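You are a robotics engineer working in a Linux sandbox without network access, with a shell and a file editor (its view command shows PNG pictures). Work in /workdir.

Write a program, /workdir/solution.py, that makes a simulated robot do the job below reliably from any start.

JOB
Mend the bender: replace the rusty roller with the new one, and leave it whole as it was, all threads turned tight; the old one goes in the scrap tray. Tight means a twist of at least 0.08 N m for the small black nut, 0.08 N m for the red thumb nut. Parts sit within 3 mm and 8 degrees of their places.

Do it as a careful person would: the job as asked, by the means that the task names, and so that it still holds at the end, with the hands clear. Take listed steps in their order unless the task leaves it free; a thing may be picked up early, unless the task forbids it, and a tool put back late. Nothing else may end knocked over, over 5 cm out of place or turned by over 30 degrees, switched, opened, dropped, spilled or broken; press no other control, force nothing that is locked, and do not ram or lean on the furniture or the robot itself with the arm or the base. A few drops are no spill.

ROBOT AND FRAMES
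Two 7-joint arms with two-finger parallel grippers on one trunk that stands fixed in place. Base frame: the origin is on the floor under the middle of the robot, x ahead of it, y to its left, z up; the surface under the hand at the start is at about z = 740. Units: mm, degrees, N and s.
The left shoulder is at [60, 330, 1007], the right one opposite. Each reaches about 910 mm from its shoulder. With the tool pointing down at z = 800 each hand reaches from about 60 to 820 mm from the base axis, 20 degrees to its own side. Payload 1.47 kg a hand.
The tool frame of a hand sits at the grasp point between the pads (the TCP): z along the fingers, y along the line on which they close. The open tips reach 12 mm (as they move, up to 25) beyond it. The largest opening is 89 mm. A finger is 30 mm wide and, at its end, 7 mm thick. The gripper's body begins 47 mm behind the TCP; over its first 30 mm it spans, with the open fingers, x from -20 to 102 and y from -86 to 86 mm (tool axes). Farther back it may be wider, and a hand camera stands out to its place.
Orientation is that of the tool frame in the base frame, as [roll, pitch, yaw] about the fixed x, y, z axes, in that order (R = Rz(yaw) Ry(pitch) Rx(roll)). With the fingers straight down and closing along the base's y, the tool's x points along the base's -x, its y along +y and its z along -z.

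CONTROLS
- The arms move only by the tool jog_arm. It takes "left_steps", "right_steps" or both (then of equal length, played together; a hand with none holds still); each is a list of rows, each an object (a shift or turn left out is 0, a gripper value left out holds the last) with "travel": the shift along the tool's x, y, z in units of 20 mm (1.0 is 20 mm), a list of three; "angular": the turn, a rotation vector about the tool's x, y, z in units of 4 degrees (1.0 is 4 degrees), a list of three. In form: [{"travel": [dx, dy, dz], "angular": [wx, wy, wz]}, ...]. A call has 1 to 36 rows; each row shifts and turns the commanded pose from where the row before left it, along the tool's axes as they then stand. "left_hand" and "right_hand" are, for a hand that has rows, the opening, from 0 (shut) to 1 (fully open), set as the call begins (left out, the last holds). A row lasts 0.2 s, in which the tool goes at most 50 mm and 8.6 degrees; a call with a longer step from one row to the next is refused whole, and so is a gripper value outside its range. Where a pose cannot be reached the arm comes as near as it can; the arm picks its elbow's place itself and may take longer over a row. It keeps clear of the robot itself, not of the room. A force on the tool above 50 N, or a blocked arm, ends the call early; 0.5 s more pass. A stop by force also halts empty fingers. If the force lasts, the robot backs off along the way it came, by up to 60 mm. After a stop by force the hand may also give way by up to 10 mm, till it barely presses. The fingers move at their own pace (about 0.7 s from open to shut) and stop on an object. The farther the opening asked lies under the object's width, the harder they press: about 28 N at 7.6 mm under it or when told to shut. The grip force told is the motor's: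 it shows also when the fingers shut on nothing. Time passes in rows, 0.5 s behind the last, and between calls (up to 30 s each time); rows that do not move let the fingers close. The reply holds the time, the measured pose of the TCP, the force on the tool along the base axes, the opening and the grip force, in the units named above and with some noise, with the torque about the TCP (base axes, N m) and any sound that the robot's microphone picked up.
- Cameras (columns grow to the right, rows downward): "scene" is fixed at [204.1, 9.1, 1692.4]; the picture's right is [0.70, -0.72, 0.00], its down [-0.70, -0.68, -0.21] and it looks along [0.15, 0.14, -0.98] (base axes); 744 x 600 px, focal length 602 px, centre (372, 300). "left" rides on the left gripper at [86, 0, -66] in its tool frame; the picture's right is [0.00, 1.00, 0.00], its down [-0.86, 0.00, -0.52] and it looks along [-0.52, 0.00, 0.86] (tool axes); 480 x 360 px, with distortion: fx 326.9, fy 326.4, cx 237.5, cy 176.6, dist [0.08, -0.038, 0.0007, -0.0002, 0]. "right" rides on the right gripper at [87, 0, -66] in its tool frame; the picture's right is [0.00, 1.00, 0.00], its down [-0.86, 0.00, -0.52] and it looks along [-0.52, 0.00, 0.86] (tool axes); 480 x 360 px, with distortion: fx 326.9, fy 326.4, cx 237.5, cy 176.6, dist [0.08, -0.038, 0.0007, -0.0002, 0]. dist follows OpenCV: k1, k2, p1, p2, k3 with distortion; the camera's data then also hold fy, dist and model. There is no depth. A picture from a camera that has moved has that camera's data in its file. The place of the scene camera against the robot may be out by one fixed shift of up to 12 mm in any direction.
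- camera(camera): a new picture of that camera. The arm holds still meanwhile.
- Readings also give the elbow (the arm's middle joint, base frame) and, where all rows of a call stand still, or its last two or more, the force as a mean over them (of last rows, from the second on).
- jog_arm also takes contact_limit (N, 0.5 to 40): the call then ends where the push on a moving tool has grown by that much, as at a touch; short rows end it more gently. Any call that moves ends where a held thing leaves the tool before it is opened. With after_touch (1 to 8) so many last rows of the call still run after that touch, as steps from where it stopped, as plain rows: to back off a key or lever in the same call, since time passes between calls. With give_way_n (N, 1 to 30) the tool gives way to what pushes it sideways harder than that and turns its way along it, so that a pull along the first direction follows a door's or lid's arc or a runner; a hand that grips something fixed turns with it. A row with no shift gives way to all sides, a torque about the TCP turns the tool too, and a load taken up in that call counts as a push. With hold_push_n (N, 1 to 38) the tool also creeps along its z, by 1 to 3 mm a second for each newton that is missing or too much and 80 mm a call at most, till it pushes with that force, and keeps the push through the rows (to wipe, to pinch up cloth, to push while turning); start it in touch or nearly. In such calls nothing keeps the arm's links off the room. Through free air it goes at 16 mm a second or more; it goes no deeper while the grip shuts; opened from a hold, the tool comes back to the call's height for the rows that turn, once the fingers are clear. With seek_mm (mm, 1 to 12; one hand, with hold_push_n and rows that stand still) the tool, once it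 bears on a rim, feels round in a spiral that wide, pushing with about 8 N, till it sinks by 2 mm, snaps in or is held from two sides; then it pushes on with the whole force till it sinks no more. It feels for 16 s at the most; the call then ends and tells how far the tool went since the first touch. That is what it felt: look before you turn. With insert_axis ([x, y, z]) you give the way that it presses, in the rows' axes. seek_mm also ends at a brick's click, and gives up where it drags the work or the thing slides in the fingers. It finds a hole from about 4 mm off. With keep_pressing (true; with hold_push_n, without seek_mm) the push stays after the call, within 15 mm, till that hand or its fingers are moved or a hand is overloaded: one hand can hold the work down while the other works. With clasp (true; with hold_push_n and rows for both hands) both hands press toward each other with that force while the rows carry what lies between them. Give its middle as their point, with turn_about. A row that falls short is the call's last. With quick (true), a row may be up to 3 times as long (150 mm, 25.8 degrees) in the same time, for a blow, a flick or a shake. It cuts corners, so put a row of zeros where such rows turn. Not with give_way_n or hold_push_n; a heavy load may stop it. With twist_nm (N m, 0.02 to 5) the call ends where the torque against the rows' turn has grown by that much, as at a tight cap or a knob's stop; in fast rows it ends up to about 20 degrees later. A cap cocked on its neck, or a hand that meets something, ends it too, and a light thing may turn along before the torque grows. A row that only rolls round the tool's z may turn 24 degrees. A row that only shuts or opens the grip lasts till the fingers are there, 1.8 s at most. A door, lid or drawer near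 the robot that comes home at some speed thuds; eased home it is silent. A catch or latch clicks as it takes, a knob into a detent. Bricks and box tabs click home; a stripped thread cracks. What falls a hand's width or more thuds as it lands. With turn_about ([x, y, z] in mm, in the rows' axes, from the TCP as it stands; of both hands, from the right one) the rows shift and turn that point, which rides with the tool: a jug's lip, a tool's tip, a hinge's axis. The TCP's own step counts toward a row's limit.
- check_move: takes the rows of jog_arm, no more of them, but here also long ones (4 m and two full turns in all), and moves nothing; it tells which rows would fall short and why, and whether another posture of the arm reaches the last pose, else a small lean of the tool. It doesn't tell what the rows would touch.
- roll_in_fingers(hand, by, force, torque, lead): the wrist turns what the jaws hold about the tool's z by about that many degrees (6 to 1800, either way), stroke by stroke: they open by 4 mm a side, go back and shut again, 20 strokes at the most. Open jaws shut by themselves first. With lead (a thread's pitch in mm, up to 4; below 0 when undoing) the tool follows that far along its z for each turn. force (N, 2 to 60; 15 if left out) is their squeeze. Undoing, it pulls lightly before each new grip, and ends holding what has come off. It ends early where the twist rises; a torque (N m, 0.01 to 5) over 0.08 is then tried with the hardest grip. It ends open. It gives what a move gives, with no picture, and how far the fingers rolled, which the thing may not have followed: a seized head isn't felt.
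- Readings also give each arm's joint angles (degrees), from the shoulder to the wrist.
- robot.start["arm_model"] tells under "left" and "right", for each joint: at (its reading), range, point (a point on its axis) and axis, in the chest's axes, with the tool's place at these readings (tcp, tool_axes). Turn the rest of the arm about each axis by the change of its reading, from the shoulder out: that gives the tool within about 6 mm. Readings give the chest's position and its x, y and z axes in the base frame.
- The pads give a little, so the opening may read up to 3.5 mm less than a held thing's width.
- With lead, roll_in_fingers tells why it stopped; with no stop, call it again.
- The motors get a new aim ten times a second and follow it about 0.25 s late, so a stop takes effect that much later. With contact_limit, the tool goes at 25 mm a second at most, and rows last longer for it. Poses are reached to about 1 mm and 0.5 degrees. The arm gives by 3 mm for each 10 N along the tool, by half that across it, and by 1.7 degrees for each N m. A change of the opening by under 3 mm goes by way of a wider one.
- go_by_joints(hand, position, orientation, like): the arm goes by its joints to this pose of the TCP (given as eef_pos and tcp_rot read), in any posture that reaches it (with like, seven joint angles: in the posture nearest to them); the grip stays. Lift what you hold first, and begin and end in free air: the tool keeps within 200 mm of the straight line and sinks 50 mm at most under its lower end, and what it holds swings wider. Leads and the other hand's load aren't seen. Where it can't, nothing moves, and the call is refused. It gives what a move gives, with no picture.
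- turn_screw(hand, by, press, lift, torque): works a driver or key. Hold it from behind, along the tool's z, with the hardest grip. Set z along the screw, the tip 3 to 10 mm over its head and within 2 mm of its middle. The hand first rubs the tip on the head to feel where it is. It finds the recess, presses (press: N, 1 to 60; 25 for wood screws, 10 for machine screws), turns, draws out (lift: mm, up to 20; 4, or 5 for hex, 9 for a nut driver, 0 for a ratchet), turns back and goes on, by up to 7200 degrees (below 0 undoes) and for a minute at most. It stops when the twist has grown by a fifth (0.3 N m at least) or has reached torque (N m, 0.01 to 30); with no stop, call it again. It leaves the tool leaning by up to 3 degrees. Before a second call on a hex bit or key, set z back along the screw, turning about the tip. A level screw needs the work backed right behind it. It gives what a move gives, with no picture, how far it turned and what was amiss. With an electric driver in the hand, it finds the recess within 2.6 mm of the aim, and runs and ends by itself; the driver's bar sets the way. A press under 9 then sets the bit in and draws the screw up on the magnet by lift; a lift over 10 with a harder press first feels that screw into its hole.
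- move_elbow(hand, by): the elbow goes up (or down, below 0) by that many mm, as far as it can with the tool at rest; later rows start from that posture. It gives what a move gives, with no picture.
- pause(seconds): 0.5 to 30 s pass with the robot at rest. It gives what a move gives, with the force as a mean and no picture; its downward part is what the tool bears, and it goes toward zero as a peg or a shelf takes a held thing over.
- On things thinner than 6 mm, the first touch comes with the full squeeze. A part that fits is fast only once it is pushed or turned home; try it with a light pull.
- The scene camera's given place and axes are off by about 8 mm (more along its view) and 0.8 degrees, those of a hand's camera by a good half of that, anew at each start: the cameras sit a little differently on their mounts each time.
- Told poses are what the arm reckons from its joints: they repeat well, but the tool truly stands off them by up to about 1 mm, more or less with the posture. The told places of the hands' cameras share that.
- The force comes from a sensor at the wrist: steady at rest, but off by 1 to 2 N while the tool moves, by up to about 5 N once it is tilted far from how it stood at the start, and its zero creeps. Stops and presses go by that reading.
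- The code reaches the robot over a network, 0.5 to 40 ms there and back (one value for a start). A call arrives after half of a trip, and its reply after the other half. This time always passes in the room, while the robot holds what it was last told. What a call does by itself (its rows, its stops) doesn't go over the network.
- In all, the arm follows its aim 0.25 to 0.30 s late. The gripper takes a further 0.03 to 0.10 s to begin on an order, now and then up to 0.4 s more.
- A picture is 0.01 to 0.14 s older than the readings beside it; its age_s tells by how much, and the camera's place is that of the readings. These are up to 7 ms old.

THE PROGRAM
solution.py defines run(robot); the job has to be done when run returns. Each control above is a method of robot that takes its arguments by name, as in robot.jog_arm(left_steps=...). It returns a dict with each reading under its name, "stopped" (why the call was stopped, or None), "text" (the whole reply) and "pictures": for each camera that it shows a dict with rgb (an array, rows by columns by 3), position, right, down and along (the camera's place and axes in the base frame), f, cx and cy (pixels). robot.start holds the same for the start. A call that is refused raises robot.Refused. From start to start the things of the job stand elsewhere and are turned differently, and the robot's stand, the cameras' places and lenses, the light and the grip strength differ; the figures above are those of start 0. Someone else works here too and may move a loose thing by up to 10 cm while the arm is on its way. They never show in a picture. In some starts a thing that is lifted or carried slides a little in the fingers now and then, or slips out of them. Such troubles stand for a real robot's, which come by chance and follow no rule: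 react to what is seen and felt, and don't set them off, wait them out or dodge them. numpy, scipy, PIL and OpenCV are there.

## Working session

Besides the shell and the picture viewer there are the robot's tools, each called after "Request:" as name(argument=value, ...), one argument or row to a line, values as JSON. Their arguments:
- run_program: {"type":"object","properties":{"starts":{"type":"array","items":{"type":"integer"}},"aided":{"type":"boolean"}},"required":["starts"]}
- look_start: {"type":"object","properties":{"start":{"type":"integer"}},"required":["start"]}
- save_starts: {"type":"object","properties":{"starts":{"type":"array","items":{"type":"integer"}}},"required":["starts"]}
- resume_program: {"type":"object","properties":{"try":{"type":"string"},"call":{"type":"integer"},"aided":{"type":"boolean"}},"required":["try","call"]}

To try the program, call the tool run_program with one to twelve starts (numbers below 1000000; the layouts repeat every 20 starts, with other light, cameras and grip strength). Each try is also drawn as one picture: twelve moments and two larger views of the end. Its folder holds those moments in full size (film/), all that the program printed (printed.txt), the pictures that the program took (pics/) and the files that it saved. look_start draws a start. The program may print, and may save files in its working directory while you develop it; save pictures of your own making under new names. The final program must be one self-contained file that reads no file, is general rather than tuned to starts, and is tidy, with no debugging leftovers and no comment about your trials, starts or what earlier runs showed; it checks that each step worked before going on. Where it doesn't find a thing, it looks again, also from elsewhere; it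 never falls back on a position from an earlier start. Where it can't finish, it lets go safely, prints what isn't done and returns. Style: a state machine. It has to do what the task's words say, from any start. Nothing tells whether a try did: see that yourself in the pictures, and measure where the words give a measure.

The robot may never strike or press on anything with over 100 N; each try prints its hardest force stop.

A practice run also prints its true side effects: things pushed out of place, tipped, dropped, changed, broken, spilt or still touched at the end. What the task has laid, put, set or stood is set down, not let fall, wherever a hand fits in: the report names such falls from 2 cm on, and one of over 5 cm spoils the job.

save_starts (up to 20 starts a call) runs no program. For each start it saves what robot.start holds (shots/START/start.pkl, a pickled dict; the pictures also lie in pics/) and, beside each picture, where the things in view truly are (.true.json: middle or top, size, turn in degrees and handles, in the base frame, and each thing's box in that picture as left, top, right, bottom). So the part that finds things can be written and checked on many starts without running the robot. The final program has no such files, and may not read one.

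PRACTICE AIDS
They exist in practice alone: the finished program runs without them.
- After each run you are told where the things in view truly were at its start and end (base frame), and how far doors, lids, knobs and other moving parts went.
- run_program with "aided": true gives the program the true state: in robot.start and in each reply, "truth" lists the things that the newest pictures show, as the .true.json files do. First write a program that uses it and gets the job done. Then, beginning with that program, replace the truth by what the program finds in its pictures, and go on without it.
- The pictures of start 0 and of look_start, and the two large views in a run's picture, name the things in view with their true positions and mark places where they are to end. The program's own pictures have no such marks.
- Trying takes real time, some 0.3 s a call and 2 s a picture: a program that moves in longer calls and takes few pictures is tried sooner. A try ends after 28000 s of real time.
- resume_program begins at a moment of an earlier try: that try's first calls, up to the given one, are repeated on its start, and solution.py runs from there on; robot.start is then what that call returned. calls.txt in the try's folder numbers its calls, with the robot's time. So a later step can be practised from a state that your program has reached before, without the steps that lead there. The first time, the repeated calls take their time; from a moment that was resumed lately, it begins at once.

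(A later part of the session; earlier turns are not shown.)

```bash
cd /workdir; cat src/c_view.py src/d_fit.py
```

```text
# ---------------------------------------------------------------- seeing

SIGHT_STEPS = np.geomspace(0.8, 110.0, 26)
FINGER_HULLS = np.array([[[16, -0.5, 1], [16, 8, 1], [16, -0.5, -45], [16, 11, -45]],
                         [[16, 2, -16], [16, 15, -16], [20, 4, -70], [20, 32, -70]]])


def tip_reach(opening):
    """How far the fingertips stand beyond the TCP."""
    return float(np.interp(opening, [0, 20, 40, 60, 75, 89], [24.2, 25.0, 23.7, 20.8, 17.0, 11.8]))


def hues(rgb):
    """Redness, blueness and lightness of a picture, on a scale of logarithms."""
    level = np.log(cv2.GaussianBlur(np.asarray(rgb, np.float32), (0, 0), 1) + 8)
    return np.stack([level[..., 0] - level[..., 1], level[..., 2] - level[..., 1], level.mean(-1)], -1)


def wood_hue(rgb):
    """The commonest warm hue in a picture from above the table."""
    pairs = hues(rgb)[..., :2].reshape(-1, 2)
    counts, reds, blues = np.histogram2d(*pairs.T, bins=40, range=[(0.05, 0.85), (-0.9, -0.1)])
    i, j = np.unravel_index(ndimage.gaussian_filter(counts, 1).argmax(), counts.shape)
    return np.array([reds[i:i + 2].mean(), blues[j:j + 2].mean()])


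class View:
    """One picture of the hand camera. Its mount, a pose in the camera's axes, corrects the told place."""

    def __init__(self, picture, hand, opening, mount, wood):
        self.rgb = np.asarray(picture['rgb'], np.float32)
        self.smooth = cv2.GaussianBlur(self.rgb, (0, 0), 0.6)
        axes = np.c_[picture['right'], picture['down'], picture['along']]
        self.told = pose_of(picture['position'], Rotation.from_matrix(axes).as_matrix())
        self.focus = np.array([picture['f'], picture.get('fy', picture['f'])])
        self.centre = np.array([picture['cx'], picture['cy']])
        self.lens = np.array(picture.get('dist', np.zeros(5)), float)
        self.hand, self.mount = hand, mount
        self.clear = np.zeros(self.rgb.shape[:2], np.uint8)
        self.clear[4:-4, 4:-4] = 1
        for side in (-1, 1):
            for hull in FINGER_HULLS:
                corners = (hull + [0, opening / 2, tip_reach(opening)]) * [1, side, 1]
                corners = self.project(carry(hand, np.vstack([corners, corners * [-1, 1, 1]])))
                cv2.fillConvexPoly(self.clear, cv2.convexHull(corners.round().astype(np.int32)), 0)
        self.masks = self.colours(wood)

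    @property
    def camera(self):
        return self.told @ self.mount

    def project(self, points, camera=None):
        camera = self.camera if camera is None else camera
        local = (points - camera[:3, 3]) @ camera[:3, :3]
        x, y = np.moveaxis(np.clip(local[..., :2] / np.maximum(local[..., 2:], 1), -1.2, 1.2), -1, 0)
        k1, k2, p1, p2, k3 = self.lens
        rr = x * x + y * y
        bulge = 1 + rr * (k1 + rr * (k2 + rr * k3))
        u = x * bulge + 2 * p1 * x * y + p2 * (rr + 2 * x * x)
        v = y * bulge + 2 * p2 * x * y + p1 * (rr + 2 * y * y)
        return np.stack([u, v], -1) * self.focus + self.centre

    def scale_at(self, point):
        """How far the picture of a point goes for a step along x and for one along y."""
        return (self.project(point + np.eye(3)[:2]) - self.project(point)).T

    def level_shift(self, point, pixels):
        """The level shift of a point that shifts its picture by so many pixels."""
        return np.r_[np.linalg.lstsq(self.scale_at(point), pixels, rcond=None)[0], 0]

    def sample(self, image, pixels):
        pixels = np.asarray(pixels, np.float32)
        return cv2.remap(image, pixels[..., 0], pixels[..., 1], cv2.INTER_LINEAR,
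                         borderMode=cv2.BORDER_REPLICATE)

    def colours(self, wood):
        """Masks by colour, judged against the hue of the table's wood."""
        redness, blueness, light = np.moveaxis(hues(self.rgb), -1, 0)
        redness, blueness = redness - wood[0], blueness - wood[1]
        woody = (redness > -0.12) & (redness < 0.16) & (blueness > -0.14) & (blueness < 0.1)
        light = light - np.median(light[woody] if woody.sum() > 500 else light)
        lit = light > -1.35
        masks = {'bare': woody & (light > -0.65),
                 'green': (redness < -0.27) & (blueness < 0.17) & (blueness > -0.3) & lit,
                 'yellow': blueness < -0.33,
                 'red': (redness > 0.33) & (blueness > 0.06),
                 'rust': (redness > 0.15) & (redness < 0.5) & (np.abs(blueness) < 0.14) & (light < -0.2),
                 'pale': (redness < 0.03) & (redness > -0.45) & (blueness > 0.13) & (blueness < 0.55) & lit}
        return {name: (mask * self.clear).astype(np.float32) for name, mask in masks.items()}

    def shows(self, pixels):
        height, width = self.clear.shape
        u, v = np.moveaxis(pixels.round().astype(int), -1, 0)
        return self.clear[np.clip(v, 0, height - 1), np.clip(u, 0, width - 1)] > 0


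def hidden(points, eye, bodies):
    """Which points the bodies, pairs of blocks and pose, hide from the eye."""
    sight = eye - points
    sight /= np.linalg.norm(sight, axis=1, keepdims=True)
    trail = points[:, None] + sight[:, None] * SIGHT_STEPS[:, None]
    covered = np.zeros(len(points), bool)
    for blocks, pose in bodies:
        local = carry(np.linalg.inv(pose), trail)
        for block in blocks:
            if not block.hole:
                covered |= (block.distance(local) < -0.25).any(1)
    return covered


def outline_in(view, blocks, pose, others=()):
    """The edge points of a body that a view shows: in the body's axes, as pixels, and their normals."""
    eye = view.camera[:3, 3]
    edges = [block.edges(carry(np.linalg.inv(pose), eye)) for block in blocks]
    local, ways = (np.vstack(part) for part in zip(*edges))
    points = carry(pose, local)
    pixels = view.project(points)
    along = view.project(carry(pose, local + 0.1 * ways)) - pixels
    keep = view.shows(pixels)
    keep[keep] = ~hidden(points[keep], eye, [(blocks, pose), *others])
    along = along[keep] / np.maximum(np.linalg.norm(along[keep], axis=1, keepdims=True), 1e-9)
    return local[keep], pixels[keep], along[:, ::-1] * [1, -1]


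def edges_near(view, pixels, normals, reach):
    """Along each normal, the offset in pixels of the best edge within reach, and its strength."""
    offsets = np.arange(-reach - 1, reach + 1.01, 0.5)
    across = pixels[:, None] + normals[:, None] * offsets[:, None]
    sideways = (normals[:, ::-1] * [1, -1])[:, None]
    profile = sum(view.sample(view.smooth, across + side * sideways) for side in (-1.2, 0, 1.2)) / 3
    slope = np.linalg.norm(profile[:, 2:] - profile[:, :-2], axis=2)
    slope *= 8 / np.sqrt(profile.mean((1, 2))[:, None] + 4)
    left, here, right = slope[:, :-2], slope[:, 1:-1], slope[:, 2:]
    offsets = offsets[2:-2]
    merit = np.sqrt(here) * ((here >= left) & (here > right)) / (1 + (offsets / reach) ** 2)
    rows, best = np.arange(len(pixels)), merit.argmax(1)
    a, b, c = left[rows, best], here[rows, best], right[rows, best]
    offset = offsets[best] + np.clip(0.25 * (c - a) / np.maximum(2 * b - a - c, 1e-6), -0.5, 0.5)
    return offset, b * (merit[rows, best] > 0)


MOUNT_SLACK = np.array([5.0, 5.0, 5.0, 0.4, 0.4, 0.4])
ARM_SLACK = 0.35
CLEAR_EDGE = 7.0


def fit(views, blocks, pose, slack, others=(), reaches=(4, 2.5, 1.5), calibrate=False):
    """Move a body till its outline lies on the edges in the views.

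    slack tells how far it may plausibly be off along and about its own axes, 0 holding it fast.
    With calibrate the camera's mount is solved for too, and set in the views.
    Returns the pose and the share of the outline that lies on an edge.
    """
    count = len(views)
    spread = np.r_[slack, MOUNT_SLACK * calibrate, np.full(3 * count, ARM_SLACK * (count > 1))]
    free = np.flatnonzero(spread)
    state = np.zeros(len(spread))
    state[6:12] = np.r_[views[0].mount[:3, 3],
                        Rotation.from_matrix(views[0].mount[:3, :3]).as_rotvec(degrees=True)]

    def placed(state, index):
        return shifted(nudged(pose, state[:6]), state[12 + 3 * index:15 + 3 * index])

    def misses(state, index, local, targets, normals):
        camera = views[index].told @ nudged(np.eye(4), state[6:12])
        pixels = views[index].project(carry(placed(state, index), local), camera)
        return ((pixels - targets) * normals).sum(1)

    hits = []
    for reach in reaches:
        matches = []
        for index, view in enumerate(views):
            local, pixels, normals = outline_in(view, blocks, placed(state, index), others)
            if len(local):
                offset, strength = edges_near(view, pixels, normals, reach)
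                matches.append(((index, local, pixels + normals * offset[:, None], normals), strength))
        for _ in range(3):
            stiffness = np.diag(spread[free] ** -2.0)
            pull = -stiffness @ state[free]
            hits = []
            for match, strength in matches:
                miss = misses(state, *match)
                slopes = np.zeros((len(miss), len(free)))
                for column, entry in enumerate(free):
                    if entry < 12 or (entry - 12) // 3 == match[0]:
                        moved = state + 0.01 * (np.arange(len(state)) == entry)
                        slopes[:, column] = (misses(moved, *match) - miss) / 0.01
                weight = np.minimum(strength / 20, 1) ** 2 / (1 + (3 * miss / reach) ** 2)
                stiffness += slopes.T @ (slopes * weight[:, None])
                pull -= slopes.T @ (miss * weight)
                hits.extend((np.abs(miss) < 0.8) & (strength > CLEAR_EDGE))
            state[free] += np.linalg.solve(stiffness, pull)
        if calibrate:
            for view in views:
                view.mount = nudged(np.eye(4), state[6:12])
    return nudged(pose, state[:6]), float(np.sum(hits)) / max(len(hits), 30)


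def best_shift(view, pixels, normals, radius):
    """The shift in pixels that lays an outline best on the picture's edges, and how well it then lies."""
    if len(pixels) < 12:
        return np.zeros(2), 0.0
    every = max(1, len(pixels) // 160)
    pixels, normals = pixels[::every], normals[::every]
    steps = np.arange(-radius, radius + 1.0)
    shifts = np.stack(np.meshgrid(steps, steps), -1).reshape(-1, 2)
    at = pixels + shifts[:, None]
    before, after = view.sample(view.smooth, at - normals), view.sample(view.smooth, at + normals)
    slope = np.linalg.norm(after - before, axis=2) * 8 / np.sqrt((before + after).mean(2) / 2 + 4)
    merit = (slope / (slope + 25)).mean(1)
    return shifts[merit.argmax()], float(merit.max())


def slide_onto_edges(view, blocks, pose, leeway, others=()):
    """Slide a body sideways, by up to leeway, to where it fits best. Returns the pose and its merit."""
    local, pixels, normals = outline_in(view, blocks, pose, others)
    if len(local) < 12:
        return pose, 0.0
    middle = carry(pose, local.mean(0))
    radius = int(np.clip(leeway * np.linalg.norm(view.scale_at(middle), 2), 1, 22))
    shift, merit = best_shift(view, pixels, normals, radius)
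    return shifted(pose, view.level_shift(middle, shift)), merit


def calibrated(views, blocks, pose, others):
    """Fit a body and the camera's mount to views from several sides, starting from a rough pose."""
    slid = [slide_onto_edges(view, blocks, pose, 14, others)[0] for view in views]
    system = np.vstack([np.c_[np.eye(2), -view.camera[:2, :2]] for view in views])
    shifts = np.linalg.lstsq(system, np.concatenate([(each - pose)[:2, 3] for each in slid]), rcond=None)[0]
    for view in views:
        view.mount = nudged(view.mount, [*shifts[2:], 0, 0, 0, 0])
    return fit(views, blocks, shifted(pose, [*shifts[:2], 0]), [5, 5, 0, 0, 0, 3], others,
               (8, 6, 4, 3, 2, 1.5), calibrate=True)


def colour_share(view, colour, thing, pose, others=()):
    """How much of the top of a thing's lowest block shows in that colour."""
    block = thing.blocks[0]
    ring = block.outline - block.normals * min(3.0, block.corner / 3 + 2)
    points = carry(pose, np.c_[ring, np.full(len(ring), block.high)])
    pixels = view.project(points)
    keep = view.shows(pixels) & ~hidden(points, view.camera[:3, 3], others)
    if keep.sum() < 6:
        return 0.0
    return float(view.sample(view.masks[colour], pixels[keep][None]).mean())


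def silhouette(view, bodies):
    mask = np.zeros(view.clear.shape, np.uint8)
    for blocks, pose in bodies:
        for block in blocks:
            pixels = view.project(carry(pose, block.rims()))
            cv2.fillConvexPoly(mask, cv2.convexHull(pixels.round().astype(np.int32)), 1)
    return mask


def ground_share(view, thing, pose, others):
    """How much of the picture close round a thing shows wood or known things; round a print it is little."""
    away = cv2.distanceTransform(1 - silhouette(view, [(thing.blocks, pose)]), cv2.DIST_L2, 3)
    band = (away > 4) & (away < 12) & (view.clear > 0)
    return float(np.maximum(view.masks['bare'], silhouette(view, others))[band].mean()) if band.any() else 0.0


def credibility(views, thing, pose, others):
    """From 0 to 1: how well the colours on and round an outline suit the thing."""
    colour = np.mean([colour_share(view, thing.colour, thing, pose, others) for view in views])
    ground = np.mean([ground_share(view, thing, pose, others) for view in views])
    return min(1.0, colour / 0.6) * min(1.0, ground / 0.55)


def settle(view, thing, pose, leeway, turns=(0,), others=()):
    """Fit a thing that stands near pose, trying the given turns about its middle. Returns pose and score."""
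    def spun(pose, angle):
        return pose @ upright(*thing.middle, angle) @ pose_of(-thing.middle)

    if thing.period == 90 and len(thing.blocks) > 1:
        pose, _ = slide_onto_edges(view, thing.blocks[:2] + thing.blocks[3:], pose, leeway, others)
        pose, _ = fit([view], thing.blocks[:2] + thing.blocks[3:], pose, [3, 3, 0, 0, 0, 0],
                      [(thing.blocks[2:3], pose), *others], (2.5, 1.5))
        options = [spun(pose, angle) for angle in range(-45, 45, 3)]
        pose = max(options, key=lambda option: best_shift(
            view, *outline_in(view, thing.blocks[2:3], option, others)[1:], 0)[1])
    else:
        options = [slide_onto_edges(view, thing.blocks, spun(pose, angle), leeway, others) for angle in turns]
        pose = max(options, key=lambda option: option[1])[0]
    pose, share = fit([view], thing.blocks, pose, [3, 3, 0, 0, 0, 4 * bool(thing.period)], others, (2.5, 1.5, 1.5))
    return pose, share * credibility([view], thing, pose, others)


class Ground:
    """A level square of the room as a grid, onto which pictures are laid."""

    def __init__(self, middle, half, cell):
        steps = np.arange(-half, half + cell / 2, cell)
        self.points = np.stack(np.meshgrid(middle[0] + steps, middle[1] + steps, indexing='ij'), -1)
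        self.cell = cell

    def lay(self, view, level, image):
        pixels = view.project(np.dstack([self.points, np.full(self.points.shape[:2], level)]))
        return view.sample(image, pixels) * view.shows(pixels)

    def at(self, grid, points):
        index = np.round((np.asarray(points)[..., :2] - self.points[0, 0]) / self.cell).astype(int)
        index = np.clip(index, 0, len(grid) - 1)
        return grid[index[..., 0], index[..., 1]]

    def distance_to(self, mask):
        return ndimage.distance_transform_edt(~mask) * self.cell if mask.any() else np.full(mask.shape, 1e3)

    def large_patches(self, mask, size):
        """The convex hulls of those patches of a mask that are longer than size."""
        hulls = np.zeros(mask.shape, np.uint8)
        for contour in cv2.findContours(mask.astype(np.uint8), cv2.RETR_EXTERNAL, cv2.CHAIN_APPROX_SIMPLE)[0]:
            sides = np.array(cv2.minAreaRect(contour)[1]) * self.cell
            if sides.max() > size and sides.min() > size / 3:
                cv2.fillConvexPoly(hulls, cv2.convexHull(contour), 1)
        return hulls > 0


def likely_places(view, thing, level, near, within, count=5):
    """Upright poses at which a patch of the thing's colour and size shows, the likeliest first."""
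    block = thing.blocks[0]
    size = block.core.max() + block.corner
    ground = Ground(near, within + size + 10, max(1.5, size / 20, within / 200))
    patch = ground.lay(view, level + block.high, view.masks[thing.colour])
    steps = np.arange(-math.ceil(1.5 * size / ground.cell + 8), 0) * ground.cell
    steps = np.r_[steps, 0, -steps[::-1]]
    around = np.stack(np.meshgrid(steps, steps, [block.high / 2], indexing='ij'), -1)[:, :, 0]
    yaws = np.arange(0, 180, 10) if block.core.max() > 0 else [0]
    merits = []
    for yaw in yaws:
        beyond = block.beside(around @ turn('z', yaw) + np.r_[block.middle, 0])
        inner, outer = beyond < 0, (beyond > 4) & (beyond < 12)
        merits.append(cv2.filter2D(patch, -1, inner / inner.sum() - outer / outer.sum(),
                                   borderType=cv2.BORDER_CONSTANT))
    merit, which = np.max(merits, 0), np.argmax(merits, 0)
    merit[np.linalg.norm(ground.points - near[:2], axis=2) > within] = 0
    poses = []
    while len(poses) < count and merit.max() > 0.22:
        cell = np.unravel_index(merit.argmax(), merit.shape)
        at = ground.points[cell]
        poses.append(upright(*at, level, yaws[which[cell]]) @ pose_of(np.r_[-block.middle, 0]))
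        merit[np.linalg.norm(ground.points - at, axis=2) < size] = 0
    return poses


def sightings(view, thing, level, near, within, others=()):
    """Poses of a thing standing at that level, with their scores, the best first."""
    turns = [0]
    if thing.blocks[0].core.max() > 0:
        turns = [side + angle for side in range(0, int(thing.period), 180) for angle in (-6, -3, 0, 3, 6)]
    found = [settle(view, thing, pose, 7, turns, others)
             for pose in likely_places(view, thing, level, near, within)]
    return sorted(found, key=lambda sighting: -sighting[1])


def meeting_point(eyes, marks):
    """The point nearest to the lines of sight from the eyes through the marks."""
    sights = [(mark - eye) / np.linalg.norm(mark - eye) for eye, mark in zip(eyes, marks)]
    across = [np.eye(3) - np.outer(sight, sight) for sight in sights]
    return np.linalg.lstsq(np.vstack(across), np.concatenate([a @ eye for a, eye in zip(across, eyes)]), rcond=None)[0]


def tumbles(thing, near):
    """Poses of a thing that lies any way up about an upright pose."""
    if thing.blocks[0].core.max() > 0:
        leans = [(0, 0), *itertools.product((14, 28), range(0, 360, 90)),
                 *itertools.product((45, thing.side_tilt), (0, 180))]
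        turns = [(spin, tilt, spin + way) for spin in range(0, 360, 6) for tilt, way in leans]
    else:
        turns = [(0, 0, 0), *itertools.product([0], {14, 28, 45, 90, thing.side_tilt}, range(0, 360, 10))]
    for spin, tilt, way in turns:
        rotation = Rotation.from_rotvec(tilt * heading(way), degrees=True).as_matrix() @ turn('z', spin)
        pose = pose_of(carry(near, thing.middle), rotation) @ pose_of(-thing.middle)
        yield raised(pose, near[2, 3] - carry(pose, thing.skin)[:, 2].min())


def slide_onto_gains(views, gains, thing, pose):
    """Shift a thing to where its silhouettes take in most of the views' gains. Returns the pose and that amount."""
    middle, marks, reach = carry(pose, thing.middle), [], 25
    for view, gain in zip(views, gains):
        shape = silhouette(view, [(thing.blocks, pose)])[::2, ::2].astype(np.float32)
        cover = cv2.matchTemplate(np.pad(gain[::2, ::2], reach), shape, cv2.TM_CCORR)
        marks.append(middle + view.level_shift(middle, 2 * (np.array(cv2.minMaxLoc(cover)[3]) - reach)))
    pose = shifted(pose, meeting_point([view.camera[:3, 3] for view in views], marks) - middle)
    return pose, sum((gain * silhouette(view, [(thing.blocks, pose)])).sum() for view, gain in zip(views, gains))
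```

```bash
cd /workdir; cat src/e_hand.py src/f_bench.py
```

```text
# ---------------------------------------------------------------- moving

FULL_OPENING = 88.8
ROW_TURN = 7.5
WRIST_MIDDLE, WRIST_RANGE = -162.0, 148.0
EASY_POSTURE = np.array([35.0, -8.0, 10.0, 102.0, 0.0, 85.0, -20.0])
CAMERA_PLACE, CAMERA_WAY = np.array([86.0, 0.0, -66.0]), np.array([-0.5165, 0.0, 0.8562])
CAMERA_DOWN = 31.0


class Setback(Exception):
    """A step did not work; the job goes on from what is then seen and felt."""


def stance_of(pose, yaw_near):
    """A hand's pose as x, y, z, a yaw near the given one, and its swing away from straight down."""
    down = pose[:3, 2]
    axis = np.cross([0, 0, -1], down)
    swing = axis * math.atan2(np.linalg.norm(axis), -down[2]) / max(np.linalg.norm(axis), 1e-9)
    level = Rotation.from_rotvec(-swing).as_matrix() @ pose[:3, :3]
    yaw = yaw_near + wrap(yaw_of(level) + 180 - yaw_near)
    return np.r_[pose[:3, 3], yaw, np.degrees(level.T @ swing)[:2]]


def pose_at(stance):
    return nudged(pose_of(stance[:3], hand_axes(stance[3])), [0, 0, 0, *stance[4:], 0])


def between(start, end, shift, angle):
    """Poses from one stance to another, at most shift and angle apart, the first left out."""
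    count = max(np.linalg.norm((end - start)[:3]) / shift, np.linalg.norm((end - start)[3:]) / angle)
    return [pose_at(stance) for stance in np.linspace(start, end, max(1, math.ceil(count)) + 1)[1:]]


def rows_along(poses):
    steps = [np.linalg.inv(before) @ after for before, after in zip(poses, poses[1:])]
    return [{'travel': (step[:3, 3] / 20).tolist(),
             'angular': (Rotation.from_matrix(step[:3, :3]).as_rotvec(degrees=True) / 4).tolist()}
            for step in steps]


def camera_aimed_at(point, distance, yaw, lean=0.0):
    axes = hand_axes(yaw, lean)
    return pose_of(point - axes @ (CAMERA_PLACE + distance * CAMERA_WAY), axes)


def grip_of(part, pose, spin=0.0, lean=0.0):
    """The pose of the hand on a part at that pose. A leaning hand holds it by the lower corner of the pads."""
    axes, side = hand_axes(0, lean), math.copysign(1, lean)
    corner = np.array([side * np.interp(abs(lean), [0, 7, 15, 30, 60, 90, 115], [15, 4, 6, 4, -4, -4, -13]), 0, 0])
    tips = corner + 15 * side * axes[:, 0]
    tool = pose_of(tips - axes[:, 2] * tip_reach(part.width), axes)
    return pose @ upright(part.hold.along, 0, part.hold.over, spin) @ tool


def hand_skin(opening):
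    """Points on the fingers, their links, the palm, the camera and the wrist, in the tool's axes."""
    finger = np.array([(0, 0), (7, 0), (0, -14), (15, -14), (0, -30), (16, -30)]) + [opening / 2, tip_reach(opening)]
    link = np.linspace(finger[-1] - [0, 14], [56 + opening / 3, -34 - opening / 2], 5)
    points = [(x, side * y, z) for x in np.linspace(-16.5, 16.5, 7) for y, z in [*finger, *link] for side in (-1, 1)]
    points += [(x, y, -44) for x in np.linspace(-26, 26, 5) for y in np.linspace(-54, 54, 9)]
    points += [(x, y, -64) for x in np.linspace(70, 114, 5) for y in np.linspace(-20, 20, 4)]
    points += [(*(60 * heading(angle)[:2]), z) for angle in range(0, 360, 30) for z in (-110, -150, -190)]
    return np.array(points)


class Hand:
    """One arm with its gripper. It keeps the last readings and the pose it was last sent to."""

    def __init__(self, robot, side):
        self.robot, self.side = robot, side
        self.reply = robot.start
        self.model = robot.start['arm_model'][side]
        self.shoulder = np.add(robot.start['chest position'], self.model['point'][0])
        self.aim = self.pose

    def read(self, name):
        return self.reply[f'{self.side}_{name}']

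    @property
    def pose(self):
        return pose_of(self.read('eef_pos'), Rotation.from_euler('xyz', self.read('tcp_rot'), degrees=True).as_matrix())

    @property
    def opening(self):
        return self.read('opening')

    @property
    def stance(self):
        return stance_of(self.aim, self.bearing(self.aim[:3, 3]) + WRIST_MIDDLE - self.read('joint angles')[6])

    @property
    def is_wound_up(self):
        """Whether the shoulder or the wrist has swung round to where the arm cannot move freely."""
        joints = np.array(self.read('joint angles'))
        return np.abs(joints[[0, 2, 4]]).max() > 100 or abs(joints[1]) > 85 or joints[5] < 5

    def bearing(self, point):
        return math.degrees(math.atan2(point[1] - self.shoulder[1], point[0] - self.shoulder[0]))

    def stance_for(self, pose):
        return stance_of(pose, self.bearing(pose[:3, 3]) + WRIST_MIDDLE)

    def wrist_allows(self, pose):
        return abs(self.stance_for(pose)[3] - self.bearing(pose[:3, 3]) - WRIST_MIDDLE) < WRIST_RANGE

    def reaches(self, pose, spare=12.0):
        """Whether the arm gets to a pose, with some reach to spare."""
        farther = shifted(pose, spare * heading(self.bearing(pose[:3, 3])))
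        rows = rows_along([self.aim, *between(self.stance, self.stance_for(farther), 150, 40)])
        return self.wrist_allows(pose) and 'short' not in self.robot.check_move(**{f'{self.side}_steps': rows})['text']

    def holds(self, part):
        return self.read('finger_force') > 5 and -3.5 < self.opening - part.width < 2.5

    def use(self, control, **arguments):
        """Call one of the controls that move the arm by themselves. Returns why it stopped, or ''."""
        self.reply = getattr(self.robot, control)(hand=self.side, **arguments)
        self.aim = self.pose
        return self.reply['stopped'] or ''

    def jog(self, rows, opening=None, **options):
        if opening is not None:
            options[f'{self.side}_hand'] = min(opening / FULL_OPENING, 1.0)
        self.reply = self.robot.jog_arm(**{f'{self.side}_steps': rows}, **options)
        return self.reply['stopped'] or ''

    def grip(self, opening):
        self.jog([{}], opening)

    def move(self, goal, shift=40.0, angle=ROW_TURN, rest=0, **options):
        """Go straight to a pose or a stance, in rows of that size. Returns why it stopped short, or ''."""
        end = self.stance_for(goal) if goal.ndim == 2 else goal
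        poses = between(self.stance, end, shift, angle)
        rows = rows_along([self.aim, *poses]) + [{}] * rest
        for first in range(0, len(rows), 36):
            stopped = self.jog(rows[first:first + 36], **options)
            if stopped:
                self.aim = self.pose
                return stopped
        miss = self.pose[:3, 3] - end[:3]
        if {'give_way_n', 'hold_push_n'} & set(options):
            self.aim = self.pose
        elif np.linalg.norm(miss) > 4 or np.abs(self.pose - poses[-1])[:3, :3].max() > 0.06:
            self.aim = self.pose
            return 'the arm fell short'
        else:
            self.aim = shifted(poses[-1], 0.3 * miss)
        return ''

    def go(self, goal, **options):
        """A move that is meant to meet nothing."""
        stopped = self.move(goal, **options)
        if stopped:
            raise Setback(stopped.split(';')[0])

    def pose_with(self, joints):
        """The pose of the tool at these joint angles."""
        pose = pose_of(self.reply['chest position'], np.transpose(self.reply['chest axes']))
        for axis, point, angle in zip(self.model['axis'], self.model['point'], joints - self.model['at']):
            rotation = Rotation.from_rotvec(np.multiply(axis, angle), degrees=True).as_matrix()
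            pose = pose @ pose_of(point - rotation @ point, rotation)
        return pose @ pose_of(self.model['tcp'], np.transpose(self.model['tool_axes']))

    def go_by_joints(self, joints):
        pose = self.pose_with(joints)
        self.use('go_by_joints', position=pose[:3, 3].tolist(), like=joints.tolist(),
                 orientation=Rotation.from_matrix(pose[:3, :3]).as_euler('xyz', degrees=True).tolist())

    def take_posture(self, joints):
        """Go to these joint angles, by way of the halfway posture if there is no direct way."""
        try:
            self.go_by_joints(joints)
        except self.robot.Refused:
            self.go_by_joints((joints + self.read('joint angles')) / 2)
            self.go_by_joints(joints)
        if gap(self.pose[:3, 3], self.pose_with(joints)[:3, 3]) > 30:
            raise Setback(f'the {self.side} arm did not get to its posture')

    def rise_to(self, height, **options):
        """Go straight up to a height, if the hand is below it. Returns why it stopped short, or ''."""
        rise = height - self.aim[2, 3]
        return self.move(raised(self.aim, rise), **options) if rise > 0 else ''


# ---------------------------------------------------------------- the bench

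TABLE_LEVEL = 740.0
LEAFLET_RISE = 2.76
LEAFLET_HEIGHT = 265.0


class Bench:
    """What is known of the table and of the things on it."""

    def __init__(self):
        self.level = TABLE_LEVEL
        self.bender, self.tray = make_bender(), make_tray()
        self.rusty, self.new = make_roller('rusty roller', 'rust'), make_roller('new roller', 'pale')
        self.crank, self.spacer, self.nut = make_crank(), make_spacer(), make_nut()
        self.things = [self.bender, self.tray, self.rusty, self.new, self.crank, self.spacer, self.nut]
        self.goal = [self.new, self.crank, self.spacer, self.nut]
        self.stack = []
        self.crank_yaw = 0.0
        self.ground = Ground((500, 0), 640, 4.0)
        self.bare = np.zeros(self.ground.points.shape[:2], bool)
        self.to_leaflet = np.full(self.bare.shape, 1e3)

    @property
    def post(self):
        return self.bender.pose[:3, 3]

    def on_post(self, part, yaw, height=None):
        return upright(*self.post[:2], self.level + (part.seat if height is None else height), yaw)

    def is_low(self, part):
        return part.pose[2, 3] - self.level - part.seat < 3.5 or part is self.nut

    def is_home(self, part):
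        in_line = not part.period or abs(wrap(yaw_of(part.pose) - self.crank_yaw, part.period)) < 6
        return in_line and self.is_low(part) and not part.is_askew

    def note(self, thing, pose):
        """Enter a lost thing where it was found. The thumb nut looks alike from both sides, so it keeps its face."""
        if gap(pose[:3, 3], self.post) < 8:
            thing.place = 'post'
            self.stack.append(thing)
        else:
            thing.place = 'tray' if all(self.is_over(self.tray, at) for at in carry(pose, thing.skin)) else 'loose'
            if thing is self.nut and pose[:3, 2] @ thing.pose[:3, 2] < 0:
                pose = pose @ thing.flip
        thing.pose, thing.toppled = pose, tilt_of(pose) > TOPPLED

    def lies_on_bender(self, thing):
        return thing.place == 'loose' and self.is_over(self.bender, carry(thing.pose, thing.middle))

    def lose(self, thing):
        """Stop trusting where a thing is; what lies in the tray goes with the tray."""
        for other in self.things:
            if other is thing or thing is self.tray and other.place == 'tray':
                other.place = 'lost'
        self.stack = [part for part in self.stack if part is not thing]

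    def loose_near(self, thing):
        """The loose parts close to a thing, the nearest first."""
        def distance(part):
            return gap(carry(part.pose, part.middle), carry(thing.pose, thing.middle))

        loose = [part for part in self.things if part.place == 'loose' and part.holds and part is not thing]
        return sorted((part for part in loose if distance(part) < 120), key=distance)

    def is_over(self, thing, point):
        return thing.place != 'lost' and thing.blocks[0].beside(carry(np.linalg.inv(thing.pose), point)) < 0

    def level_at(self, point):
        """The height of what a loose part rests on there."""
        if self.is_over(self.bender, point):
            return self.level + PLATE_TOP
        return self.level + TRAY_FLOOR if self.is_over(self.tray, point) else self.level

    def landing(self, part, pose):
        """Where a part comes to stand that is let go at a pose."""
        middle = carry(pose, part.middle)
        return upright(*middle[:2], self.level_at(middle), yaw_of(pose)) @ pose_of(-part.middle * [1, 1, 0])

    def move_bender(self, pose):
        for part in self.stack:
            part.pose = shifted(part.pose, pose[:3, 3] - self.post)
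        self.bender.pose = pose

    def bodies(self, *but):
        return [thing.body for thing in self.things if thing.place != 'lost' and thing not in but]

    def notice_moves(self, view):
        """A loose thing is lost when bare wood shows in its place."""
        for thing in self.things:
            if thing.place == 'loose' and colour_share(view, 'bare', thing, thing.pose, self.bodies(thing)) > 0.7:
                self.lose(thing)

    def sightings(self, view, thing):
        """Poses, with their scores, at which a thing seems to stand on the table, in the tray or on the plate."""
        areas = [(self.level, view.camera[:3, 3], 330), (self.level + PLATE_TOP, self.post, 100)]
        for level, near, within in areas[:1] if thing is self.tray else areas:
            for pose, score in sightings(view, thing, level, near, within, self.bodies()):
                middle = carry(pose, thing.middle)
                rise = self.level_at(middle) - level
                if abs(rise) < 6 and self.clearance(middle[None], self.tray) > 3:
                    yield raised(pose, rise), score

    def tumbled(self, views, thing, near):
        """The pose and score of a thing that lies any way up about an upright pose, from views from two sides."""
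        others, blocks = self.bodies(thing), thing.blocks[:2] + thing.blocks[3:]
        alike = self.bodies(thing, *(other for other in self.things if other.colour != thing.colour))
        gains = [(view.masks[thing.colour] - 0.3) * view.clear * (1 - silhouette(view, alike)) for view in views]

        def is_possible(pose, slack):
            points = carry(pose, thing.skin)
            return min(self.clearance(points, thing), points[:, 2].min() - self.level) > -slack

        def fitted(pose):
            pose, share = fit(views, blocks, pose, [3, 3, 3, 8, 8, 6], others, (8, 6, 4, 3, 2, 1.5))
            shapes = [silhouette(view, [(thing.blocks, pose)]) > 0 for view in views]
            colour = np.mean([(gain[shape] > 0).sum() / max(shape.sum(), 1) for gain, shape in zip(gains, shapes)])
            ground = np.mean([ground_share(view, thing, pose, others) for view in views])
            return pose, share * min(1.0, colour / 0.52) * min(1.0, ground / 0.55) * is_possible(pose, 5)

        options = sorted((slide_onto_gains(views, gains, thing, pose) for pose in tumbles(thing, near)),
                         key=lambda option: -option[1])
        likely = itertools.islice((pose for pose, _ in options if is_possible(pose, 12)), 24)
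        return max(map(fitted, likely), key=lambda sighting: sighting[1], default=(near, 0.0))

    def chart(self, views):
        """Note where the views show bare wood, and where the leaflet stands."""
        bare, pale = (np.max([self.ground.lay(view, self.level, view.masks[colour]) for view in views], 0) > 0.5
                      for colour in ('bare', 'pale'))
        self.bare = ndimage.binary_opening(ndimage.binary_closing(bare))
        behind = self.ground.points[..., 0] > self.post[0] + 70
        leaflet = self.ground.large_patches(ndimage.binary_closing(pale & behind & ~self.bare, iterations=2), 200)
        self.to_leaflet = np.where(leaflet, -np.cumsum(leaflet, 0) * self.ground.cell,
                                   self.ground.distance_to(leaflet))

    def clearance(self, points, *but):
        """How near points come to the leaflet and to the known things."""
        height = points[..., 2] - self.level
        nearest = np.maximum(self.ground.at(self.to_leaflet, points) + height / LEAFLET_RISE,
                             height - LEAFLET_HEIGHT).min()
        for blocks, pose in self.bodies(*but):
            local = carry(np.linalg.inv(pose), points)
            nearest = min(nearest, *(block.distance(local).min() for block in blocks if not block.hole))
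        return nearest

    def shows_bare(self, view, pose, part):
        """Whether a view shows nothing but wood where a part is to stand."""
        points = self.ground.points.reshape(-1, 2)
        points = np.c_[points, np.full(len(points), self.level)]
        points = points[np.linalg.norm(points - pose[:3, 3], axis=1) < 120]
        points = points[part.blocks[0].beside(carry(np.linalg.inv(pose), points)) < 12]
        pixels = view.project(points)
        keep = view.shows(pixels) & ~hidden(points, view.camera[:3, 3], self.bodies())
        return keep.sum() < 10 or view.sample(view.masks['bare'], pixels[keep][None]).mean() > 0.6

    def strike_out(self, points):
        for point in points:
            self.bare &= np.linalg.norm(self.ground.points - point[:2], axis=2) > 15

    def free_places(self, part, shoulder):
        """Poses on bare wood where a part can wait: near the bender, well in reach and far from the edge first."""
        room = self.ground.distance_to(~self.bare)
        inland = self.ground.distance_to(~self.ground.large_patches(self.bare, 300))
        away = np.linalg.norm(self.ground.points - self.post[:2], axis=2)
        stretch = np.linalg.norm(self.ground.points - shoulder[:2], axis=2)
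        cost = away - np.minimum(room, 60) + 1.5 * np.maximum(120 - inland, 0) + np.maximum(stretch - 620, 0)
        cost[(room < 36) | (away > 300)] = np.inf
        cells = sorted(zip(*np.nonzero(np.isfinite(cost[::3, ::3]))), key=lambda cell: cost[::3, ::3][cell])
        for cell in cells:
            for yaw in self.crank_yaw + np.array([0, 45, -45, 90]):
                pose = upright(*self.ground.points[::3, ::3][cell], self.level, yaw) @ upright(-part.hold.along, 0, 0)
                if self.ground.at(room, carry(pose, part.skin)).min() > 15:
                    yield pose
```

```bash
cd /workdir; sed -n 1,400p src/g_job.py
```

```text
# ---------------------------------------------------------------- the job

SURE = 0.35             # least score of a thing in a close view
OVERVIEW = 510.0        # height of the camera over the table for a wide view
CRUISE = 46.0           # least height over the table at which the hand or its load goes sideways
OVER_POST = 92.0        # height over the table at which a part goes to and from the post
PLAY = 14.0             # how much wider than a part the fingers open
DRAG = 35.0             # how far a part is drawn out of a corner
GRIP_LEANS = (0, 15, 30, -15, -28, 7, -7, 45, 75, -75, 90, -90, 115, -115)
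LEAN_RANGE = (-35, 50)  # how far the hand can lean close to the table
FINE_TURNS = range(-12, 13, 4)
GUIDE_NUT_WIDTH = 15.5
GUIDE_TWIST, NUT_TWIST = 0.11, 0.2
PECKS = [np.zeros(3)] + [radius * heading(angle) for radius, step in [(0.9, 60), (1.8, 45)]
                         for angle in range(0, 360, step)]
MOST_MISSES, MOST_VAIN_SEARCHES, MOST_SETBACKS, MOST_STEPS = 3, 3, 24, 240


class Job:
    """The state machine. Each state is a method that returns the next state."""

    def __init__(self, robot):
        self.robot = robot
        self.left, self.hand = Hand(robot, 'left'), Hand(robot, 'right')
        self.bench = Bench()
        self.mount, self.wood = np.eye(4), None
        self.overview = []
        self.part = None                    # the thing that the next state works on
        self.held, self.grasp = None, None  # the part in the fingers, and its pose in the tool's axes
        self.good_grasp = False
        self.misses = []                    # the grips that have failed since the last good one
        self.nut_level = None               # height of the shut fingers on the tight thumb nut
        self.guides_tight = self.nut_tight = False
        self.setbacks = self.vain_searches = 0

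    def run(self):
        state = self.park_left_arm
        for _ in range(MOST_STEPS):
            try:
                state = state()
            except (Setback, self.robot.Refused) as setback:
                print(f'{state.__name__}: {setback}')
                self.setbacks += 1
                state = self.recover if self.setbacks < MOST_SETBACKS else self.give_up
            if state is None:
                return
        self.give_up()

    # ------------------------------------------------------------ looking

    def look(self):
        picture = self.robot.camera(camera='right')['pictures']['right']
        if self.wood is None:
            self.wood = wood_hue(picture['rgb'])
        if self.held:
            self.held.pose = self.hand.pose @ self.grasp
        view = View(picture, self.hand.pose, self.hand.opening, self.mount, self.wood)
        self.bench.notice_moves(view)
        return view

    def look_from(self, pose):
        self.travel(pose)
        return self.look()

    def look_down_at(self, x, y, height=OVERVIEW):
        point = np.array([x, y, self.bench.level])
        return self.look_from(self.choose(camera_aimed_at(point, height, yaw, CAMERA_DOWN)
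                                          for yaw in (-180, self.hand.bearing(point) - 180, -90)))

    def look_at_post(self):
        """A view from where the hand is. It also tells anew where the bender stands against the arm."""
        view, bender = self.look(), self.bench.bender
        pose, share = fit([view], bender.blocks, bender.pose, [1.5, 1.5, 0, 0, 0, 0.3], self.bench.bodies(bender))
        if share > SURE:
            self.bench.move_bender(pose)
        return view

    def seen_on_post(self, view, part, heights, turns=FINE_TURNS):
        """The pose and score of a part on the post, near one of these heights and turns from its last pose."""
        bench, others = self.bench, self.bench.bodies(part)
        options = [bench.on_post(part, yaw_of(part.pose) + angle, height)
                   for angle in (turns if part.period else [0]) for height in heights]
        pose = max(options, key=lambda option: best_shift(
            view, *outline_in(view, part.blocks, option, others)[1:], 1)[1])
        sag = 4 * (part is bench.crank)
        pose, share = fit([view], part.blocks, pose, [0.4, 0.4, 1, 0, sag, 3 * bool(part.period)], others)
        return pose, share * min(1.0, colour_share(view, part.colour, part, pose, others) / 0.6)

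    def sees_on_post(self, view, part):
        """Whether a part shows on the post about where it was; its pose is brought up to date."""
        bench = self.bench
        pose, score = self.seen_on_post(view, part, [part.pose[2, 3] - bench.level])
        if score > SURE:
            height = pose[2, 3] - bench.level
            part.pose = bench.on_post(part, yaw_of(pose), height if height > part.seat + 2 else part.seat)
            if part is bench.crank and bench.is_low(part):
                bench.stack[0].pose = bench.on_post(bench.stack[0], yaw_of(pose))
        return score > SURE

    def seen_in_hand(self, view):
        """The pose in the tool's axes of the held part, and its score."""
        part = self.held
        pose, _ = slide_onto_edges(view, part.blocks, view.hand @ self.grasp, 5)
        pose, share = fit([view], part.blocks, pose, [2, 2, 0, 0, 0, 0], reaches=(2.5, 1.5, 1.5))
        return np.linalg.inv(view.hand) @ pose, share

    def sees(self, view, thing):
        """Whether a loose thing shows about where it was; its pose is brought up to date."""
        pose, score = settle(view, thing, thing.pose, 12, FINE_TURNS if thing.period else [0], self.bench.bodies(thing))
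        if score > SURE:
            thing.pose = pose
        return score > SURE

    def is_still_there(self, part):
        """A last look at a part before it is taken. One that is askew or hidden from here is left to the fingers."""
        if part in self.bench.stack and not part.is_askew:
            self.sees_on_post(self.look_at_post(), part)
            return True
        view = self.look()
        covered = hidden(carry(part.pose, part.skin), view.camera[:3, 3], self.bench.bodies(part))
        return covered.mean() > 0.5 or self.sees(view, part) or part.is_askew

    # ------------------------------------------------------------ getting about

    def skin(self, opening=None):
        skin = hand_skin(self.hand.opening if opening is None else opening)
        return np.vstack([skin, carry(self.grasp, self.held.skin)]) if self.held else skin

    def unwind(self):
        """Go up over everything on the table, and from there to an easy posture."""
        hand, level = self.hand, self.bench.level
        hand.rise_to(level + LEAFLET_HEIGHT + 70, shift=20)
        if hand.pose[2, 3] < level + 200:
            hand.move(pose_of(hand.pose_with(EASY_POSTURE)[:3, 3], hand.aim[:3, :3]), shift=5, contact_limit=5)
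        if hand.pose[2, 3] < level + 200:
            raise Setback('the hand does not get clear of the table')
        hand.take_posture(EASY_POSTURE)

    def choose(self, poses, opening=None, margin=8.0, least=-6.0, but=()):
        """The first of some poses of the hand that is in reach and clear by the margin, or else the clearest."""
        if self.hand.is_wound_up and not self.held:
            self.unwind()
        skin, tight = self.skin(opening), []
        for pose in filter(self.hand.wrist_allows, poses):
            clearance = self.bench.clearance(carry(pose, skin), self.held, *but)
            if clearance < margin:
                tight.append((clearance, pose))
            elif self.hand.reaches(pose):
                return pose
        for clearance, pose in sorted(tight, key=lambda option: -option[0]):
            if clearance > least and self.hand.reaches(pose):
                return pose
        raise Setback('no clear pose of the hand is in reach')

    def travel(self, goal, opening=None):
        """Go up, across and down to a pose, as low as the things on the way allow."""
        hand, bench = self.hand, self.bench
        start, end = hand.stance, hand.stance_for(goal)
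        skin = self.skin(max(hand.opening, opening or 0))
        depth = max(stance[2] - carry(pose_at(stance), skin)[:, 2].min() for stance in (start, end))

        def ways():
            for height in np.arange(CRUISE, 400, 8):
                first, last = (np.r_[stance[:2], max(stance[2], bench.level + depth + height), stance[3:]]
                               for stance in (start, end))
                yield [first, last]
                yield [first, np.r_[first[:3], last[3:]], last]
                yield [first, np.r_[last[:3], first[3:]], last]

        def is_open(way):
            poses = [pose for a, b in zip(way, way[1:]) for pose in between(a, b, 10, 8)]
            is_clear = bench.clearance(np.array([carry(pose, skin) for pose in poses]), self.held) > 10
            return is_clear and all(hand.reaches(pose_at(corner), spare=0) for corner in way[1:-1])

        near = gap(start, end) < 6 and np.abs(start - end)[3:].max() < 10
        way = [] if near else next(filter(is_open, ways()), None)
        if way is None:
            raise Setback('no clear way')
        shift = 20 if self.held else 40
        for stance in way:
            if np.abs(stance - hand.stance).max() > 1 and np.abs(stance - end).max() > 1:
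                hand.go(stance, shift=shift)
        hand.go(end, shift=shift, rest=2, opening=opening)
        if self.held and not hand.holds(self.held):
            raise Setback(f'the {self.held.name} has left the fingers')

    def grips_of(self, part):
        """The ways to take a part where it is, the best first."""
        bench, pose, leans = self.bench, part.pose, GRIP_LEANS
        if tilt_of(pose) > 150:
            pose, leans = pose @ part.flip, [-28]
        uphill = math.degrees(math.atan2(pose[2, 1], pose[2, 0]))
        if tilt_of(pose) > TOPPLED:
            spins = [uphill, uphill + 180]
        elif part is bench.crank:
            spins = [0, 180]
        else:
            first = uphill if tilt_of(pose) > ASKEW else bench.crank_yaw - yaw_of(pose)
            spins = np.arange(0, 360, part.period) if part.period else first + np.arange(0, 360, 30)
            spins = sorted(spins, key=lambda spin: abs(wrap(yaw_of(pose) + spin - bench.crank_yaw)))
        skin = hand_skin(part.width + PLAY)
        grips = [grip_of(part, pose, spin, lean) for lean in leans for spin in spins]
        grips = [grip for grip in grips if tilt_of(grip) > 130 and carry(grip, skin)[:, 2].min() > bench.level]
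        fresh = [grip for grip in grips if all(unlikeness(grip, miss) > 12 for miss in self.misses)]
        return fresh or grips

    def plan_grip(self, part, *without):
        """A grip on a part and the opening for it, narrow where there is little room; None if there is none."""
        but = [*(self.bench.stack if part in self.bench.stack else [part]), *without]
        for play, margin, least in [(PLAY, 4, 4), (9, 2, 2), (5, 2, -3)]:
            with contextlib.suppress(Setback):
                return self.choose(self.grips_of(part), part.width + play, margin, least, but), part.width + play
        return None

    def close_on(self, part, grip):
        """Go down round a part, shut the fingers, and learn how it sits in them."""
        hand, opening = self.hand, self.hand.opening
        hand.move(grip, shift=4, contact_limit=5)
        short = np.linalg.norm((hand.pose - grip)[:3, 3])
        if short < 5.5:
            hand.grip(0)
        if not hand.holds(part):
            hand.grip(opening)
            self.misses.append(grip)
            self.bench.lose(part)
            raise Setback(f'the fingers did not get round the {part.name}')
        self.misses.clear()
        self.held, self.grasp, self.good_grasp = part, np.linalg.inv(hand.pose) @ part.pose, False
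        if short < 2.5 and not (part is self.bench.crank and part.toppled):
            self.measure_grasp()

    def measure_grasp(self):
        """The pads have centred the part and turned it square to them; the camera, if it sees it, tells the rest."""
        grasp = self.grasp
        across = np.array([0, math.copysign(1, grasp[1, 1]) if self.held is self.bench.crank else 1, 0])
        up = grasp[:3, 2] * [1, 0, 1] / math.hypot(grasp[0, 2], grasp[2, 2])
        self.grasp = pose_of(grasp[:3, 3] * [1, 0, 1], np.c_[np.cross(across, up), across, up])
        grasp, share = self.seen_in_hand(self.look())
        self.good_grasp = up[2] < -0.995
        if self.good_grasp and share > SURE:
            self.grasp = grasp

    def resting(self, axes, point):
        """The pose of the hand, with these axes, at which the held part rests on a point."""
        grip = pose_of([0, 0, 0], axes)
        middle = carry(grip @ self.grasp, self.held.middle)
        return shifted(grip, point - [*middle[:2], carry(grip, self.skin())[:, 2].min()])

    def depth_on_post(self):
        """How far the held part is below the height at which it goes to and from the post."""
        return self.bench.level + OVER_POST - carry(self.hand.pose @ self.grasp, self.held.skin)[:, 2].min()

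    def let_go(self, place):
        part, hand = self.held, self.hand
        part.place, part.pose = place, hand.pose @ self.grasp
        self.held = None
        hand.grip(part.width + PLAY)
        part.toppled = False

    def touch_down(self, grip):
        """Lower the held part till it bears on something. Returns by how much that was above the grip."""
        hand = self.hand
        hand.move(raised(grip, -5), shift=1.6, contact_limit=2.5)
        if not hand.holds(self.held):
            raise Setback(f'the {self.held.name} has left the fingers')
        return hand.pose[2, 3] - grip[2, 3]

    def leave(self, place):
        """Let go of a part that has touched down, and look at it from above."""
        part, hand = self.held, self.hand
        self.let_go(place)
        if tilt_of(part.pose) < TOPPLED:
            part.pose = self.bench.landing(part, part.pose)
        hand.go(raised(hand.aim, 40), shift=15, rest=2)
        part.place = place if not part.is_askew and self.sees(self.look(), part) else 'lost'

    def twist(self, angle, torque):
        """Turn a gripped nut clockwise, by that angle at most. Returns whether it stood against the torque."""
        hand = self.hand
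        stopped = hand.move(hand.stance - [0, 0, 0, angle, 0, 0], angle=angle / 30,
                            twist_nm=torque - min(hand.read('moment')[2], 0))
        pads_slip = not stopped and hand.read('moment')[2] > torque / 2
        return 'torque' in stopped or pads_slip

    # ------------------------------------------------------------ states: getting ready

    def park_left_arm(self):
        left = self.left
        if left.read('elbow')[2] < left.shoulder[2] + 235:
            left.use('move_elbow', by=300)
        joints = left.read('joint angles')
        left.take_posture(np.array([joints[0], 0, 12 - joints[0], 70, 0, 35, joints[6]]))
        return self.find_bender

    def find_bender(self):
        bench, bender = self.bench, self.bench.bender
        self.hand.go(raised(self.hand.aim, bench.level + 400 - self.hand.aim[2, 3]), opening=FULL_OPENING)
        for x, y in [(440, 0), (440, 200), (600, 0), (440, -200), (600, 200), (600, -200)]:
            found = sightings(self.look_down_at(x, y), bender, bench.level, np.array([x, y]), 350)
            if found and found[0][1] > 0.3:
                bender.place, bender.pose = 'table', found[0][0]
                bench.stack = [bench.rusty, bench.crank, bench.spacer, bench.nut]
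                bench.crank_yaw = yaw_of(bender.pose) - 90
                for part in bench.stack:
                    part.place, part.pose = 'post', bench.on_post(part, bench.crank_yaw)
                return self.survey
        raise Setback('the bender is not to be seen')

    def survey(self):
        x, y = self.bench.post[:2]
        self.overview = [self.look_down_at(x + ahead, y + aside) for ahead, aside in [(20, 180), (130, 0), (20, -150)]]
        self.bench.chart(self.overview)
        return self.measure_bender

    def measure_bender(self):
        """Place the bender exactly, and with it the table's level and the camera on its mount."""
        bench, bender, hand = self.bench, self.bench.bender, self.hand
        views = []
        for x, y, distance, yaw in [(0, 30, 200, -235), (-15, -20, 250, -170), (0, 20, 200, -10),
                                    (20, 0, 270, -70), (0, -10, 180, -90)]:
            pose = camera_aimed_at(bench.post + [x, y, 45], distance, yaw)
            views.append(self.look_from(self.choose(raised(pose, rise) for rise in (0, 30, 60))))
        blocks = bender.blocks + [block.lifted(bench.nut.seat) for block in bench.nut.blocks]
        others = bench.bodies(bender, bench.nut)
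        pose, share = calibrated(views, blocks, bender.pose, others)
        if share < 0.45:
            raise Setback('the views of the bender do not agree')
        bench.move_bender(pose)
        self.nut_level = self.feel_nut()
        bench.level = self.nut_level - tip_reach(0) - bench.nut.seat - bench.nut.height
        pose, _ = fit(views, blocks, raised(pose, bench.level - pose[2, 3]), [3, 3, 0, 0, 0, 1], others,
                      (3, 2, 1.5), calibrate=True)
        bench.move_bender(pose)
        self.mount = views[0].mount
        for view in self.overview:
            view.mount = self.mount
        bench.chart(self.overview)
        pose, score = self.seen_on_post(views[-2], bench.crank, [bench.crank.seat])
        if score > SURE:
            bench.crank.pose, bench.crank_yaw = pose, yaw_of(pose)
        hand.grip(FULL_OPENING)
        return self.decide

    def feel_nut(self):
        """The height of the hand when its shut fingers rest on the thumb nut."""
        bench, hand = self.bench, self.hand
        top = bench.post + [0, 0, bench.nut.seat + bench.nut.height + tip_reach(0)]
        touch = pose_of(top, hand_axes(-90))
        self.travel(raised(touch, 16), opening=0)
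        if not hand.move(raised(touch, -8), shift=1.2, contact_limit=2):
            raise Setback('the thumb nut is not to be felt')
        level = hand.pose[2, 3]
        hand.go(raised(touch, 20))
        return level

    # ------------------------------------------------------------ states: what next

    def wanted(self):
        """The part that is to go on the post next, if it is time for one."""
        bench = self.bench
        ready = self.guides_tight and bench.rusty.place == 'tray' and self.stack_is_right()
        return bench.goal[len(bench.stack)] if ready and len(bench.stack) < len(bench.goal) else None

    def stack_is_right(self):
        stack = self.bench.stack
        return stack == self.bench.goal[:len(stack)] and all(map(self.bench.is_home, stack))

    def decide(self):
        bench = self.bench
        if self.held is bench.rusty and not self.held.toppled and bench.tray.place != 'lost':
            return self.scrap
        if self.held:
            return self.put_on if self.held is self.wanted() and self.good_grasp else self.put_aside
        self.hand.use('move_elbow', by=200)
        self.part = next((thing for thing in bench.things if thing.place == 'lost'), None)
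        if self.part:
            return self.search
        self.part = next(filter(bench.lies_on_bender, bench.things), None)
        if self.part:
            return self.take
        if not self.stack_is_right():
            self.part = bench.stack[-1]
            return self.unscrew if self.part is bench.nut else self.take
        if bench.rusty.place != 'tray':
            self.part = bench.rusty
            return self.take
        if not self.guides_tight:
            return self.tighten_guides
        self.part = self.wanted()
        if self.part:
            return self.take
        return self.inspect if self.nut_tight else self.screw_on

    def recover(self):
        """After a setback: find out what the fingers hold, and get clear of the work."""
        hand, bench = self.hand, self.bench
        if self.nut_level is None:
            return self.park_left_arm
```

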